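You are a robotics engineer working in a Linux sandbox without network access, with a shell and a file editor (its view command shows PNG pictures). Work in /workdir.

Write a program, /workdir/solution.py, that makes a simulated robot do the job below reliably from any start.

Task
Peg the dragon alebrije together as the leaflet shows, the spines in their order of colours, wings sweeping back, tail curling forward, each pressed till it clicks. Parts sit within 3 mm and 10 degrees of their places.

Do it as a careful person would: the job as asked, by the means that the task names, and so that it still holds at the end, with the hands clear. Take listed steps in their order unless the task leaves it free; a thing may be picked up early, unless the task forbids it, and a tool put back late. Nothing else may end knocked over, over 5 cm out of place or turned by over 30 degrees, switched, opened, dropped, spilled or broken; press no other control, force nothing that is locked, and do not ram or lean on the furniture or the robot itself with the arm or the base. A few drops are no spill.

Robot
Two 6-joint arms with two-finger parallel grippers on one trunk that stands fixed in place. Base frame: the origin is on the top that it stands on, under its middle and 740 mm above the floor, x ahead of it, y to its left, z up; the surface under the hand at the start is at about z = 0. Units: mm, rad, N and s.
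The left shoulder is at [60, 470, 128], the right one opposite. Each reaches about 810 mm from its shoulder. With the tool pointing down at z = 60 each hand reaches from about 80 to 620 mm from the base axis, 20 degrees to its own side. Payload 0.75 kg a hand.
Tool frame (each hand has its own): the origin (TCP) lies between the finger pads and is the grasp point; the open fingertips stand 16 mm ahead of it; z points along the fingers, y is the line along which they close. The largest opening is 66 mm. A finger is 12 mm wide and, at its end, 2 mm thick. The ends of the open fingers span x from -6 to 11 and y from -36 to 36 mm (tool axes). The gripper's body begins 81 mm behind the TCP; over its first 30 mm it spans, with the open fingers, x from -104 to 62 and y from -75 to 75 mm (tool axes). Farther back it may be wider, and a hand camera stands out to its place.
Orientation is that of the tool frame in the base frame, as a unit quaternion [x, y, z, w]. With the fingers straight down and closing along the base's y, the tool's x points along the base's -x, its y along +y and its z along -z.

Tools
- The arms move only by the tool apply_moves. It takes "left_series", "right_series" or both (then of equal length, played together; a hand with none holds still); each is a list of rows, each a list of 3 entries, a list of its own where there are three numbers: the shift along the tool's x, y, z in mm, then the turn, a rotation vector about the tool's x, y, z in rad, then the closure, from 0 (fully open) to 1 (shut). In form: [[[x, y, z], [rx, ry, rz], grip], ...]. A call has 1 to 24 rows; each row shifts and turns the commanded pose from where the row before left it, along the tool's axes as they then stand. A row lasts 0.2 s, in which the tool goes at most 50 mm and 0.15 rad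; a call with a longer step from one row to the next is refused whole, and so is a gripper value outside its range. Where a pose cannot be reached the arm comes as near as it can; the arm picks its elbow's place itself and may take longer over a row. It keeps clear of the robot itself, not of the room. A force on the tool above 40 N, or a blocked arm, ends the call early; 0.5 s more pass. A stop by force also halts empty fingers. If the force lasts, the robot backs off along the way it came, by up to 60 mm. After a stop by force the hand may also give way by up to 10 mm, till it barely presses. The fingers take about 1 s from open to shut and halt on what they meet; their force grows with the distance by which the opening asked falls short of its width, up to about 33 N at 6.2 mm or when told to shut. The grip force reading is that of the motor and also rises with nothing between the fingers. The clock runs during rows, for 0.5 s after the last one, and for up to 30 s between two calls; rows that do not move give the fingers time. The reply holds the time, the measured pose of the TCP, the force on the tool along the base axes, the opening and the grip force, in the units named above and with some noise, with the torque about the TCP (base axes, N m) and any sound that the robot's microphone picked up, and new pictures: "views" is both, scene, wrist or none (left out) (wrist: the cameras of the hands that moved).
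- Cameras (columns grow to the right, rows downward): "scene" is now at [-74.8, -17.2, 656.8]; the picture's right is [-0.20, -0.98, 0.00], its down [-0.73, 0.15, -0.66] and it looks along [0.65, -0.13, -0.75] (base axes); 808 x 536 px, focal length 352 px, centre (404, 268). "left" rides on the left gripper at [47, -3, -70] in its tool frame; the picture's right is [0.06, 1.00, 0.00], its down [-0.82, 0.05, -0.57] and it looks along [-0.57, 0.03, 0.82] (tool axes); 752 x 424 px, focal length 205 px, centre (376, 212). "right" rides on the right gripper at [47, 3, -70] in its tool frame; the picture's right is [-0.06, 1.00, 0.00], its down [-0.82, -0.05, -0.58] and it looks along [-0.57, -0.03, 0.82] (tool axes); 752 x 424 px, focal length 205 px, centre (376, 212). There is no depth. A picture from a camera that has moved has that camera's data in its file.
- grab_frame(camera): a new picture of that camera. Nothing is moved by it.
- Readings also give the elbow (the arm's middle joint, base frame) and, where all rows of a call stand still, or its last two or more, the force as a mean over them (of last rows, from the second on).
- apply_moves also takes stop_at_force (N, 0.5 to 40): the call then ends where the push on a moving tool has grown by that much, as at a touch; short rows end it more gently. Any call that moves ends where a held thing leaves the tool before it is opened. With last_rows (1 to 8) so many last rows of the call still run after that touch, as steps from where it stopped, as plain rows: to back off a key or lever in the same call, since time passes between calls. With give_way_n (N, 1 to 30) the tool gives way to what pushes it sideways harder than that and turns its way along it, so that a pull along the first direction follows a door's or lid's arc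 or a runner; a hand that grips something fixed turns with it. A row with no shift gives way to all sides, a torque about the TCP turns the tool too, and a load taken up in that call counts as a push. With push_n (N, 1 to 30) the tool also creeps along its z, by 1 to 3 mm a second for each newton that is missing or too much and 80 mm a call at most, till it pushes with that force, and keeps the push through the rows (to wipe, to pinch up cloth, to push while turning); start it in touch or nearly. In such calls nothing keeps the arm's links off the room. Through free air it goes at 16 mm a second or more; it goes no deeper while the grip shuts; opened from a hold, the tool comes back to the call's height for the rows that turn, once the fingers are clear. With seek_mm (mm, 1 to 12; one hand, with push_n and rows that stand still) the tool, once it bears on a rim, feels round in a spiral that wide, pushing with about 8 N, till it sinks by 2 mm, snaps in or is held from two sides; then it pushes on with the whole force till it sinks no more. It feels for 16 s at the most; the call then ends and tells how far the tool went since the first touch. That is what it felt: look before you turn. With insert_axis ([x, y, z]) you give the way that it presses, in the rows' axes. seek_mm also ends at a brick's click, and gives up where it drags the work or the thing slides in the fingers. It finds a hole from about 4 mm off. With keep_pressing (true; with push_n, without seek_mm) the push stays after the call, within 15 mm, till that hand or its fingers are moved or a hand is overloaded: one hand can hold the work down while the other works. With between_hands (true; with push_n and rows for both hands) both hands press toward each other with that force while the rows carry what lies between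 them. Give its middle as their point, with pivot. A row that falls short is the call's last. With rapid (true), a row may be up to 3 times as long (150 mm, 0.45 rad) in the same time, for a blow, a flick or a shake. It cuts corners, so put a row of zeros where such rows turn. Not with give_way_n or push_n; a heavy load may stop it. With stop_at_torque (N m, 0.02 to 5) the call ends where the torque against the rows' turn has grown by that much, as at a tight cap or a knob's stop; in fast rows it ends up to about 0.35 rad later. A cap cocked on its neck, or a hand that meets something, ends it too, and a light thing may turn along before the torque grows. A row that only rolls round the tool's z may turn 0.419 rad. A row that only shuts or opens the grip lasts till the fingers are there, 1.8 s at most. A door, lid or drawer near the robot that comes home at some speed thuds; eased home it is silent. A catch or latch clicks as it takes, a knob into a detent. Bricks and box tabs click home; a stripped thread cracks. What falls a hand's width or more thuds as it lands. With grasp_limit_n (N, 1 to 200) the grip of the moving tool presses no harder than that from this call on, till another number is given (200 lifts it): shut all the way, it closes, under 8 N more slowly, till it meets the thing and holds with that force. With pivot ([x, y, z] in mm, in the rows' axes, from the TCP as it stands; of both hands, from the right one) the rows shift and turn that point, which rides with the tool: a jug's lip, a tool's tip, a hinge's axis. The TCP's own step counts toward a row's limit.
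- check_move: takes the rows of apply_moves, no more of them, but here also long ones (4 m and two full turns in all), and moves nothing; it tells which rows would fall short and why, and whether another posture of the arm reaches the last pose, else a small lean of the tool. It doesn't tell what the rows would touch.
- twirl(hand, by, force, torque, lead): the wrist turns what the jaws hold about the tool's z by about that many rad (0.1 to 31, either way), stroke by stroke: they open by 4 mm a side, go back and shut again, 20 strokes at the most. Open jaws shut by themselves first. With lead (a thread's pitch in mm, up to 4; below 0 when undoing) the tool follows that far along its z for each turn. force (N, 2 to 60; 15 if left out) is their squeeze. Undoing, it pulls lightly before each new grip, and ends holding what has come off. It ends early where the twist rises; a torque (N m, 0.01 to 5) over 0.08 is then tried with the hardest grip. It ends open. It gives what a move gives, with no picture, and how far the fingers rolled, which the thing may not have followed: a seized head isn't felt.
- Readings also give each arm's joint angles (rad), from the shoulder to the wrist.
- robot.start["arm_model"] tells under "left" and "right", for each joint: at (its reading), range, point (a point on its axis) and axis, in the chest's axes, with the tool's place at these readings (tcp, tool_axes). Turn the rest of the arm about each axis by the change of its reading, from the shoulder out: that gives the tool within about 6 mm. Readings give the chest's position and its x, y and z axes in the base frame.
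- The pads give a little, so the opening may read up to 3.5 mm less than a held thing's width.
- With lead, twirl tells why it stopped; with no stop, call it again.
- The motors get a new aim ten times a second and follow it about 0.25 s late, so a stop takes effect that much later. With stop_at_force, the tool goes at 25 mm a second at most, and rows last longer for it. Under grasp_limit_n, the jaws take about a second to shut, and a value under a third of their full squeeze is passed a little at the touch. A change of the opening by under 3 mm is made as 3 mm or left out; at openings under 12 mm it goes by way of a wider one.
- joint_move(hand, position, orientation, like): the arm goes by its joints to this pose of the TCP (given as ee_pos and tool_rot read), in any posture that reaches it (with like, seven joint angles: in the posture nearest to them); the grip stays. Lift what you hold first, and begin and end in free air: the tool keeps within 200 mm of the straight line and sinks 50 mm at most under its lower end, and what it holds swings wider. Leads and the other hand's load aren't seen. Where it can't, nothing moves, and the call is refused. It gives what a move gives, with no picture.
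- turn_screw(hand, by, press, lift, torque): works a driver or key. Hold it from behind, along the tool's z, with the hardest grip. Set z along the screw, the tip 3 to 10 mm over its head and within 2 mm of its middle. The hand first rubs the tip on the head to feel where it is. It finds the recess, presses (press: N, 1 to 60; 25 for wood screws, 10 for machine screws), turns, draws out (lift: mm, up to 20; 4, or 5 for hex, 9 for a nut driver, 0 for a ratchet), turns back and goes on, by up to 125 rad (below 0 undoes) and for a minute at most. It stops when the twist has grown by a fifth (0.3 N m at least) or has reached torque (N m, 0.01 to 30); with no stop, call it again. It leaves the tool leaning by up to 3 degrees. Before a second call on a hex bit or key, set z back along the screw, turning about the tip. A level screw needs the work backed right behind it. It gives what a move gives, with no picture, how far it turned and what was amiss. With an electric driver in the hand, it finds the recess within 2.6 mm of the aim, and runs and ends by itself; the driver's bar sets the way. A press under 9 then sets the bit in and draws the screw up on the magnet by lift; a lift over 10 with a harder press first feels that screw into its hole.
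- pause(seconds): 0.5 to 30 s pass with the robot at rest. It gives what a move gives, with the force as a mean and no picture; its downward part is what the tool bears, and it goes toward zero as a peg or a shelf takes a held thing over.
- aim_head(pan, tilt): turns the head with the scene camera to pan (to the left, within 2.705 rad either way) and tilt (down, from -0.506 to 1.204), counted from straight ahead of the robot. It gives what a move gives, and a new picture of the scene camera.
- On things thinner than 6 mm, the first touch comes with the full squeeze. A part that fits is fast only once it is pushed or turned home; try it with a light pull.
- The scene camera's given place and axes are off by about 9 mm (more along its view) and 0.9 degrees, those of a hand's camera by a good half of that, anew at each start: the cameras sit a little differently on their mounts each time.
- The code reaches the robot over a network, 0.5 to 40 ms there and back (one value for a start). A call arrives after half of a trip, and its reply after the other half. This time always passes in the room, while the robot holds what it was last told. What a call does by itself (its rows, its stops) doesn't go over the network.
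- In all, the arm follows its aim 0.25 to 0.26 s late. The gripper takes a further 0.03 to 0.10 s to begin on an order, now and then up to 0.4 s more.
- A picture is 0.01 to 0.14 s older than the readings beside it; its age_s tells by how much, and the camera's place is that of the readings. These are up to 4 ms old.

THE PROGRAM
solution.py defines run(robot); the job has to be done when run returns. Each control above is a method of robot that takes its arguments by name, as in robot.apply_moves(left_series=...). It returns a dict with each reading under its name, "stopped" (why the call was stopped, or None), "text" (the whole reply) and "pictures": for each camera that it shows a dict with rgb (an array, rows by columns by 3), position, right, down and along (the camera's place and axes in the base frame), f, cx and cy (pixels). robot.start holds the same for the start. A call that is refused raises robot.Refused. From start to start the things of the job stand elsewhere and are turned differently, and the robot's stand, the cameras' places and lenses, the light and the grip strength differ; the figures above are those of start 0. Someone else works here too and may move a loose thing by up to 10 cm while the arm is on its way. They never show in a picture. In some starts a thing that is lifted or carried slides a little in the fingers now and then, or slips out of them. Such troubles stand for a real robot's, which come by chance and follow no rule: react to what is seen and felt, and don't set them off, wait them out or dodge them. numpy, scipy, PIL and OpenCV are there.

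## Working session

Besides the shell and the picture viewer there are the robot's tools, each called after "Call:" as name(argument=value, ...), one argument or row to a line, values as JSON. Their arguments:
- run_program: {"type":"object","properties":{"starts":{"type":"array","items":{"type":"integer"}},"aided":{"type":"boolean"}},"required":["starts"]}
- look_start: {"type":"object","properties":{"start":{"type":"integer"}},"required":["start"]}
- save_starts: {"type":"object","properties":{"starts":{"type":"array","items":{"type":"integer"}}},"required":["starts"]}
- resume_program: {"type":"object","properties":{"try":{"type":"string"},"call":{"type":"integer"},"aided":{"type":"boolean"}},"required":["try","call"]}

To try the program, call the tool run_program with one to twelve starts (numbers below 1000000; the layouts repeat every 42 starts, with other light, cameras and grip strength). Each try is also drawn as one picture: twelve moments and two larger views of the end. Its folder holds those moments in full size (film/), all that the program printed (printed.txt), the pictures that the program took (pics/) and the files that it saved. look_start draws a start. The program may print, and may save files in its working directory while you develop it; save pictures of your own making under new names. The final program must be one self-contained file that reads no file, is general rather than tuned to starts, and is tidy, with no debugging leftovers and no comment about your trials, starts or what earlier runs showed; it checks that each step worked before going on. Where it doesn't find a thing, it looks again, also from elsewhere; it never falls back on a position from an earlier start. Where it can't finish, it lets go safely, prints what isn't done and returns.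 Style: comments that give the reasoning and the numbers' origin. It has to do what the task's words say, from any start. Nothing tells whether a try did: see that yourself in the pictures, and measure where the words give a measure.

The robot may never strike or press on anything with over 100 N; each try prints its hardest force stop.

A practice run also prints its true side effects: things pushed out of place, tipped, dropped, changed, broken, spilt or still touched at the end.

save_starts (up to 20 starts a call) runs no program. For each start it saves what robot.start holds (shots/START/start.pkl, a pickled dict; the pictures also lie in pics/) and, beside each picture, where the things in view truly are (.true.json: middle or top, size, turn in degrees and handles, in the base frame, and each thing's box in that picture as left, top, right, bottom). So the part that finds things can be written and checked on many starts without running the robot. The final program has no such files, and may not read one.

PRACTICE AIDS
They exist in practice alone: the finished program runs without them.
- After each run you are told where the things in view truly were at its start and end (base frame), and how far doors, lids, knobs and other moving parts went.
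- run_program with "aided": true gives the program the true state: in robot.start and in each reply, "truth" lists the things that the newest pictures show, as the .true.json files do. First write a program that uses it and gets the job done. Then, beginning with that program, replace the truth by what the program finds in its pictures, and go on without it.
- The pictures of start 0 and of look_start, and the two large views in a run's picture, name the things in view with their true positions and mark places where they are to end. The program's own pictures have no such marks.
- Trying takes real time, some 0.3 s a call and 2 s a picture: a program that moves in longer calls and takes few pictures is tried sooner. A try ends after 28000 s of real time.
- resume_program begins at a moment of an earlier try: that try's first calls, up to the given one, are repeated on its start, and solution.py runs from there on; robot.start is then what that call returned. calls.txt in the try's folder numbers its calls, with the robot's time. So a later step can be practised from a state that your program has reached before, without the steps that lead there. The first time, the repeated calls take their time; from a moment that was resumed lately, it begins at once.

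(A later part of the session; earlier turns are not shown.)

```bash
cd /workdir; wc -l src/*.py; ls runs | tail -20
```

```text
    71 src/a_geom.py
    98 src/b2_survey.py
   375 src/b_vision.py
   313 src/c_rig.py
   378 src/d_room.py
   887 src/e_job.py
  2122 total
063_start1031
064_start1036
065_start1031
066_start1033
067_start1008
067_start1009
067_start1010
067_start1041
067_start1042
067_start1043
067_start1044
067_start1045
067_start1046
067_start1047
067_start1048
067_start1049
068_start1049
069_start1048
070_start1042
071_start1048
```

```bash
cd /workdir; sed -n 1,420p src/e_job.py
```

```text
# ---------------------------------------------------------------------------
# The job
# ---------------------------------------------------------------------------

CRUISE = 255.0  # at this height of the TCP, a carried peg passes 20 mm over the finished dragon
# A slot takes a tip from 1.3 mm off. Along the pads (x), where the part can slide, the search goes wider,
# and first toward the head, since a top-heavy part slips toward the tail.
FEELING = ((0, 0), (0, 0), (-2, 0), (2, 0), (-4, 0), (0, 1.6), (0, -1.6), (4, 0),
           (2, 1.6), (-2, -1.6), (2, -1.6), (-2, 1.6), (-6, 0), (6, 0))
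FORCES = 8, 13, 18, 24, 30  # N. Pegs differ in what they take; 30 is the most that the robot pushes with


def aim(point, yaw, pitch, distance):
    """Tool pose that shows a point in the free part of the hand's picture, above the fingers."""
    T = turn(z=yaw) @ DOWN @ turn(y=pitch)
    return shift(*(point - carry(T, np.array([47, 0, -70]) + distance * np.array([-np.sin(0.31), 0, np.cos(0.31)])))) @ T


class Job:
    def __init__(self, robot):
        self.rig, self.parts = Rig(robot), leaflet_steps()
        self.left, self.right = self.rig.arms
        self.paint = self.leaflet = self.overview = None
        self.bias = np.zeros(2)  # how far the head camera misplaces things
        self.holder = None  # the arm that holds the rump down

    # ----- where things are -----

    def other(self, arm):
        return self.right if arm is self.left else self.left

    def arm_for(self, part):
        return getattr(self, part.hand)

    def on_board(self, board):
        return [p for p in self.parts if p.board == board and p.state == "board"]

    def empty_sockets(self, board):
        return [p.socket for p in self.parts if p.board == board and p.state != "board"]

    def dragon_balls(self, D, parts=None):
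        parts = [p for p in self.parts if p.state in ("slot", "home")] if parts is None else parts
        return np.concatenate([placed(D, DRAGON)] + [placed(p.seated(D), p.balls) for p in parts])

    def board_balls(self, board):
        B = self.rig.place(board)
        return np.concatenate([placed(B, BOARD_BALLS)] + [placed(p.standing(B), p.balls) for p in self.on_board(board)])

    def tall_balls(self):
        return POLE if self.leaflet is None else np.r_[POLE, placed(self.leaflet, LEAFLET)]

    def all_balls(self, arm):
        """All that is in an arm's way; with None, all but the arms."""
        return np.concatenate([self.tall_balls(), self.dragon_balls(self.rig.place("dragon"))]
                              + [self.board_balls(board) for board in ("left board", "right board")]
                              + [arm_balls(other, other.tool()) for other in self.rig.arms if arm not in (None, other)])

    def rough_place(self, view, cues, thing, around, within, swing):
        if thing == "dragon":
            rating, T = search(view, dragon_template(cues), around, within, swing)
        else:
            spots = [(*p.socket, 36) for p in self.on_board(thing)]
            spots += [(p.socket[0] + 30, p.socket[1], 80) for p in self.on_board(thing) if p.top[1] > 80]
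            rating, T = search(view, board_template(cues, np.array(spots).reshape(-1, 3)), around, within, swing)
        dbg('rough', thing, round(rating, 2), T[:2, 3], np.degrees(yaw_of(T)))
        return T if rating > 0.45 else None

    def survey(self):
        """Find everything with the head camera, the arms out of its way."""
        missing, found = {"dragon": 0, "left board": 340, "right board": -340}, {}
        for pan, tilt in ((0, 1.0), (0.5, 0.85), (-0.5, 0.85)):
            picture = self.rig.call("aim_head", pan=pan, tilt=tilt)["pictures"]["scene"]
            view = View(picture, shift(*-self.bias) @ camera_pose(picture))
            cues = Cues(view)
            if pan == 0:
                self.overview = view
                rating, T = search(view, leaflet_template(cues), on_table(450, 0, -np.pi / 2), 280, 1.0)
                self.leaflet = T if rating > 0.25 else self.leaflet
            for thing, y in list(missing.items()):
                # At first a thing may be turned any way; later it has at most been pushed aside.
                around, within, swing = ((on_table(300, y, 0), 300, np.pi) if self.paint is None
                                         else (self.rig.place(thing), 200, 1.2))
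                T = self.rough_place(view, cues, thing, around, within, swing)
                if T is not None:
                    found[thing] = T
                    del missing[thing]
            if not missing:
                return found
        if self.paint is None:
            raise Trouble("not found: " + ", ".join(missing))
        return found

    def observe(self, arm, thing, picture=None):
        """Measure a thing's place in a hand picture. Returns its pose as seen, or None."""
        picture = arm.look() if picture is None else picture
        view, T, spread = arm.view(picture), self.rig.place(thing), self.rig.spread(arm, thing)
        unsure = np.hypot(*spread[:2]) > 25
        if thing != "dragon":
            found = fit_board(view, T, spread, 34 if unsure else 14, self.empty_sockets(thing))
        elif self.paint is not None:
            found = self.paint.fit(view, T, spread, 50 if unsure else 12)
        else:
            found = fit_slots(view, T, spread)
            if found is None and unsure:  # from afar, head and rump look much alike
                found = fit_slots(view, T @ turn(z=np.pi), spread)
                if found is not None:
                    self.rig.forget(thing, T @ turn(z=np.pi))
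        if found is None:
            dbg('NOT SEEN', thing)
            return None
        seen = inv(view.pose) @ found[0]
        flat = self.rig.update(arm, thing, seen, found[1])
        dbg(arm.name, thing, 'innov', d6(inv(T) @ found[0]), flat, '->', self.rig.state[self.rig.THINGS[thing]] * [1, 1, 57.3])
        return arm.camera() @ seen if flat else None

    # ----- getting about -----

    def travel(self, arm, goal, look=False):
        """Up, across and down to a pose, round the leaflet, the pole and the other arm."""
        def raised(T):
            top = arm.towards(T, CRUISE - T[2, 3])
            inward = np.r_[arm.shoulder[:2] - T[:2, 3], 0] / np.linalg.norm(arm.shoulder[:2] - T[:2, 3])
            high = [shift(*(d * inward + [0, 0, max(CRUISE - T[2, 3], 0)])) @ T for d in range(0, 100, 5)]
            return [top, next((T for T in high if arm.slack(T) > 0), top)]

        if np.linalg.norm(to6(inv(arm.tool()) @ goal) * [1, 1, 0, 100, 100, 100]) < 25:
            return arm.move(goal, look=look).get("pictures", {}).get(arm.name)
        balls, goal = self.all_balls(arm), arm.reading_for(goal)
        up, down = raised(arm.command), raised(goal)[::-1]
        a, b = arm.joints(up[1]), arm.joints(down[0])
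        best = -np.inf, None
        # Ways by one or two corners, each drawn in toward the shoulder.
        for corners in [()] + [((share, radius),) for radius in (400, 330, 260) for share in (0.5, 0.8, 0.2)] + [
                ((0, radius), (1, radius)) for radius in (400, 330, 260)]:
            via = []
            for share, radius in corners:
                q = a + share * (b - a)
                via.append(frame(arm.forward(q)[:3, :3], [*(arm.shoulder[:2] + radius * np.array([np.cos(q[0]), np.sin(q[0])])), CRUISE]))
            poses = arm.path(up[1], via + down[:1], 40, 0.25) + down[:1]
            room = min(min(clearance(arm, T, balls, arm.opening), 400 * (arm.slack(T) + 0.1)) for T in poses)
            if room > best[0] + 3:
                best = room, via
            if room > 30:
                break
        dbg('  travel', arm.name, goal[:3, 3], 'room', round(best[0]), len(best[1]))
        reply = arm.play(arm.rows(up + best[1] + down + [goal]) + arm.still(1), look=look)
        return reply["pictures"][arm.name] if look else None

    def park(self, arm):
        goal = shift(290, arm.shoulder[1], 300) @ DOWN
        if np.linalg.norm(arm.read[:3, 3] - goal[:3, 3]) > 40:
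            self.travel(arm, goal)

    def look_at(self, arm, point, yaw, pitch, distance):
        """A picture of a point from the free pose that comes nearest to the one asked for."""
        balls = self.all_balls(arm)
        changes = [(0.26 * i, 0.15 * j, 30 * k) for i in range(-11, 13) for j in range(-6, 3) for k in range(3)]
        for turned, tilted, farther in sorted(changes, key=lambda c: 0.4 * abs(c[0]) + abs(c[1]) + c[2] / 150):
            T = aim(point, yaw + turned, pitch + tilted, distance + farther)
            if arm.slack(T) > 0.08 and np.hypot(*(T[:2, 3] - arm.shoulder[:2])) > 150 and clearance(arm, T, balls, 66) > 30:
                return self.travel(arm, T, look=True)
        raise Trouble(f"the {arm.name} hand has no place to look from")

    def across(self, arm, T):
        """The hand's yaw that lays a thing's length across the picture, with the camera on the near side."""
        out = np.arctan2(*(T[:2, 3] - arm.shoulder[:2])[::-1])
        return min((yaw_of(T) + side * np.pi / 2 for side in (-1, 1)), key=lambda yaw: abs(wrap(yaw - out)))

    # ----- getting to know the robot and the things -----

    def calibrate(self, rough, aside):
        """Look at the dragon and its own board with each hand, and learn the arms' errors from that."""
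        self.rig.reset()
        for thing, T in rough.items():
            self.rig.forget(thing, T)
        paint, sightings, spines = Paint(), 0, []
        for arm in sorted(self.rig.arms, key=lambda arm: np.linalg.norm(arm.shoulder - rough["dragon"][:3, 3])):
            board, shots, boards = arm.name + " board", [], []
            # Views from differing sides and slants tell the joints' offsets from the camera's.
            for x, turned, pitch in ((-40, 0, 0.15), (30, 0, 0.15), (-10, -0.5 * arm.side, -0.35)):
                D = self.rig.place("dragon")
                picture = self.look_at(arm, carry(D, [x, 0, 100]), self.across(arm, D) + turned + aside, pitch, 175)
                shots.append((picture, arm.opening))
                seen = self.observe(arm, "dragon", picture)
                if seen is not None:
                    paint.learn(arm.view(picture), seen)
                    sightings += 1
            for turned, pitch, opening in ((0, 0, 66), (np.pi / 2, 0, 40), (0, -0.4, 66)):
                B = self.rig.place(board)
                arm.open_to(opening)
                picture = self.look_at(arm, carry(B, [0, 0, 18]), yaw_of(B) + turned + aside, pitch, 210)
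                shots.append((picture, arm.opening))
                seen = self.observe(arm, board, picture)
                if seen is not None:
                    boards.append((arm.view(picture), seen))
            self.park(arm)
            fingers = find_fingers([(View(picture, arm.mount, arm.zoom), opening) for picture, opening in shots])
            if fingers is None or len(boards) < 2 or sightings < 2:
                raise Trouble(f"the {arm.name} camera did not make out its fingers, its board and the dragon")
            arm.fingers = inv(arm.mount) @ fingers
            dbg('fingers', d6(fingers), 'cal', np.degrees(self.rig.state[arm.errors][:6]))
            if arm is self.left:
                self.sort_spines(boards)
        return paint

    def sort_spines(self, boards):
        """Give each colour the socket in which it stands."""
        shown = np.zeros((7, 7))
        for view, B in boards:
            cues = Cues(view)
            uv = view.project([np.c_[lattice(x + np.arange(-5, 6), y + np.arange(-2, 3)), np.full(55, 40)]
                               for x, y in SPINE_SOCKETS], B)
            shown += [view.sample(uv, np.float32(cues.paint * np.exp(-(cues.hue_off(hue) / 16) ** 2))).mean(1)
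                      for hue in HUES.values()]
        colours, sockets = linear_sum_assignment(shown, maximize=True)
        dbg('colours', sockets, shown[colours, sockets])
        for part, socket in zip(self.parts, sockets):
            part.socket = SPINE_SOCKETS[socket]

    def has_moved(self, thing, before):
        """Whether a thing looks different in two head pictures taken alike."""
        balls = self.dragon_balls(self.rig.place(thing)) if thing == "dragon" else self.board_balls(thing)
        uv = before.project(balls[::3, None, :3] + np.pad(lattice(range(-12, 13, 3), range(-12, 13, 3)), ((0, 0), (0, 1))))
        old, new = (view.sample(uv[before.holds(uv)]) for view in (before, self.overview))
        share = np.mean(np.abs(old - new * old.mean(0) / new.mean(0)).max(1) > 40)
        dbg('changed', thing, round(share, 3))
        return share > 0.05

    def prepare(self):
        """A thing that is moved during the calibration would spoil it, so it is then done again."""
        for arm in self.rig.arms:
            arm.move(shift(290, arm.shoulder[1], 300) @ DOWN)
        rough = self.survey()
        for aside in (0, 0.3, -0.3, 0.6, -0.6):
            before = self.overview
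            try:
                paint = self.calibrate(rough, aside)
            except Trouble as trouble:
                print(trouble)
                dbg('TROUBLE', trouble)
                paint = None
                self.get_clear()
            again = self.survey()
            if paint is not None and not any([self.has_moved(thing, before) for thing in rough]):
                break
            rough = again
        if paint is None:
            raise Trouble("the cameras could not be calibrated")
        self.paint = paint
        self.bias = np.median([T[:2, 3] - self.rig.place(thing)[:2, 3] for thing, T in rough.items()], axis=0)
        if self.leaflet is not None:
            self.leaflet = shift(*-self.bias) @ self.leaflet

    # ----- the dragon's place -----

    def needs_hold(self, part):
        """The head overhangs the front legs: a push of 10 N there tips the dragon."""
        return bool(SLOTS[part.slot, 0] < -60)

    def grasps(self, part):
        return part.grasps if part.hold is None else [inv(part.hold.pose)]

    def best_grasp(self, part, D):
        """The grasp with the most room at the board and at the dragon, and that room in mm."""
        arm, tall = self.arm_for(part), self.tall_balls()
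        helper = self.other(arm)
        if self.needs_hold(part):
            tall = np.r_[tall, arm_balls(helper, D @ BACK)]
        earlier = self.dragon_balls(D, self.parts[:self.parts.index(part)])
        options = []
        for grasp in self.grasps(part):
            put = part.seated(D) @ grasp
            room = min(clearance(arm, put, tall), 150 * arm.slack(shift(z=65) @ put), 200 * (3.02 - abs(arm.joints(put)[5] - self.rig.state[arm.errors][5])))
            if self.needs_hold(part):
                room = min(room, 150 * helper.slack(shift(z=60) @ D @ BACK), clearance(helper, D @ BACK, self.tall_balls()))
            if part.state == "board":
                take = part.standing(self.rig.place(part.board)) @ grasp
                fixed = room_at(arm, take, self.tall_balls())
                room = min(room, clearance(arm, take, np.r_[earlier, tall[len(self.tall_balls()):]]), np.inf if fixed > 0 else fixed)
                options.append((min(room, fixed, 25) - 1e-3 * len(options), room, grasp))
            else:
                options.append((room, room, grasp))
        return max(options, key=lambda option: option[0])[1:]

    def plan_room(self, part, margin, squeeze=0):
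        """A slide to a place that suits this part and the others of its stage, if possible the next stage too."""
        stages = [[p for p in self.parts[k:m] if p.state in ("board", "hand")] for k, m in ((0, 7), (7, 11), (11, 14))]
        now = next(k for k, stage in enumerate(stages) if part in stage)
        stages = [[p for p in stages[now] if p.hand == part.hand]] + [stage for stage in stages[now + 1:] if stage]

        def reach(stage, D):
            """Least slack of the arms' joints over the ends of a stage."""
            slacks = [np.max([self.arm_for(p).slack(p.seated(D) @ shift(z=65) @ grasp) for grasp in self.grasps(p)], axis=0)
                      for p in (stage[0], stage[-1])]
            helper = self.other(self.arm_for(stage[0]))
            return np.min(slacks + [helper.slack(D @ shift(z=60) @ BACK)] * self.needs_hold(stage[0]), axis=0)

        def beyond(D):
            return len(stages) > 1 and reach(stages[1], D) < 0.8 * margin / 150

        def wanted(D):
            own = reach(stages[0], D)
            return np.where(own > margin / 150, 600 * np.maximum(0.4 - own, 0), np.inf) + 500 * beyond(D)  # a bent arm is stiffer

        def fault(D):
            if any(self.best_grasp(p, D)[0] < margin for p in stages[0][::-1]):
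                return np.inf
            if len(stages) == 1 or beyond(D):
                return 0
            return 500 * any(self.best_grasp(p, D)[0] < 0.8 * margin for p in stages[1][::-1])

        free = [arm for arm in self.rig.arms if not any(p.state == "hand" and self.arm_for(p) is arm for p in self.parts)]
        taken = {p.name for p in self.parts if p.state in ("slot", "home")}
        grasps = [RUMP] * ("tail" not in taken) + [SNOUT_LEANING if "horn" in taken else SNOUT]
        plates = np.array([[*arm.shoulder[:2], 0, 125] for arm in self.rig.arms])
        tall = self.tall_balls()
        low = np.r_[tall[tall[:, 2] < 190], plates, self.board_balls("left board"), self.board_balls("right board")]
        holds = [(arm, grasp) for arm in free for grasp in grasps]
        low, tall = (balls - [0, 0, 0, squeeze] for balls in (low, tall[tall[:, 2] > 125]))
        return holds and plan_slide(self.rig.place("dragon"), low, tall, holds, wanted, fault)

    def slide(self, arm, grasp, poses):
        planned = self.rig.place("dragon")
        self.park(self.other(arm))
        arm.open_to(66)
        self.approach(arm, "dragon", lambda: arm.towards(self.rig.place("dragon") @ grasp, 85))
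        if np.linalg.norm(to6(inv(planned) @ self.rig.place("dragon")) * [1, 1, 0, 0, 0, 150]) > 25:
            raise Trouble("the dragon is not where the slide was planned from")
        target = self.rig.place("dragon") @ grasp
        arm.move(arm.towards(target, 60), shift(z=20) @ target, stride=20)
        arm.hover(target, np.zeros(3), 2.5)
        arm.open_to(fork(grasp))
        dbg('dragon grip', arm.opening, arm.force)
        start, lag = arm.tool(), inv(arm.read) @ arm.command
        goals = [D @ inv(planned) @ start for D in poses]
        try:
            commands = [arm.reading_for(T) @ lag for T in goals]
            arm.shove(commands)
            # The load leaves the hand up to 15 mm behind: make that up, then take the strain off the arm.
            behind = np.clip(goals[-1][:2, 3] - arm.tool()[:2, 3], -15, 15)
            dbg('slid', behind, d6(inv(goals[-1]) @ arm.tool()), arm.force, arm.opening)
            arm.shove([shift(*share * behind) @ commands[-1] for share in (1, 1, 0.2)])
        finally:
            self.rig.forget("dragon", arm.tool() @ inv(start) @ self.rig.place("dragon"))
            arm.open_to(66)
            picture = arm.rise(100, look=True)["pictures"][arm.name]
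        if self.observe(arm, "dragon", picture) is None:
            self.locate(arm, "dragon")
        dbg('slid off by', d6(inv(poses[-1]) @ self.rig.place("dragon")))

    def make_room(self, part):
        """Slide the dragon until the hands reach this part's slot and those of its stage."""
        unfinished = False
        for _ in range(12):
            stage = [p for p in self.parts if p.state in ("board", "hand") and self.arm_for(p) is self.arm_for(part)
                     and self.needs_hold(p) == self.needs_hold(part)]
            room = min(self.best_grasp(p, self.rig.place("dragon"))[0] for p in stage)
            dbg('room', part.name, round(room))
            if room > 8 and not unfinished:
                return
            self.hold_down(None)
            # The balls are drawn generously: where there is no way between them, they are made smaller.
            legs = self.plan_room(part, 22) or room <= 8 and (self.plan_room(part, 16, 7) or self.plan_room(part, 11, 14))
            if not legs:
                break
            # The dragon strays a little from the plan, so it is looked at again after each stretch.
            (arm, grasp), poses = legs[0]
            count = len(poses) if len(poses) < 13 else 9
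            unfinished = len(legs) > 1 or count < len(poses)
            dbg('SLIDE', arm.name, grasp[0, 3], [len(leg[1]) for leg in legs], poses[count - 1][:2, 3], np.degrees(yaw_of(poses[count - 1])))
            self.slide(arm, grasp, poses[:count])
        if self.best_grasp(part, self.rig.place("dragon"))[0] < 0:
            raise Trouble(f"there is no room to work on the {part.name}")

    def locate(self, arm, thing, *guesses):
        """Look for a thing from well above, and from other sides if need be: at the guessed places, then at its own."""
        places = [*guesses, self.rig.place(thing)]
        point = carry(places[0], [0, 0, 100 if thing == "dragon" else 18])
        for turned in (0, 0.8, -0.8):
            picture = self.look_at(arm, point, self.across(arm, places[0]) + turned, 0, 220)
            for T in places:
                self.rig.forget(thing, T)
                if self.observe(arm, thing, picture) is not None:
                    return
        raise Trouble(f"the {thing} is not where it was")

    def approach(self, arm, thing, goal):
        """Go to a pose over a thing, goal(), and see that the thing is still there."""
        located = False
        for _ in range(3):
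            picture = self.travel(arm, goal(), look=True)
            self.check_hold(arm, picture)
            if self.observe(arm, thing, picture) is None and not located:
                self.locate(arm, thing)  # if it does not show from the work pose, this look has to do
                located = True
            elif np.linalg.norm((goal() - arm.tool())[:2, 3]) < 25:
                return
        raise Trouble(f"the {arm.name} hand does not get over the {thing}")

    # ----- one part -----

    def check_hold(self, arm, picture):
        """See how the part in this hand, if any, lies there now."""
        for part in self.parts:
            if part.state == "hand" and self.arm_for(part) is arm:
                if arm.opening < part.thickness / 3:
                    part.state, part.hold = "lost", None
                    raise Trouble(f"the {part.name} has slipped out")
                recognised = part.hold.follow(arm.own_view(picture))
                dbg('  held', round(part.hold.quality, 2), part.hold.slide * [1, 57.3], d6(inv(part.hold.first) @ part.hold.pose @ shift(z=-PEG))[[0, 2, 4]] + [0, PEG, 0], arm.opening)
                if not recognised:
                    raise Trouble(f"the {part.name} has shifted in the fingers")

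    def grip(self, part, grasp):
        """Shut the fingers on a part that stands on its board. Returns how it then lies between them."""
        arm = self.arm_for(part)

        def target(height):
            return shift(z=height) @ part.standing(self.rig.place(part.board)) @ grasp
```

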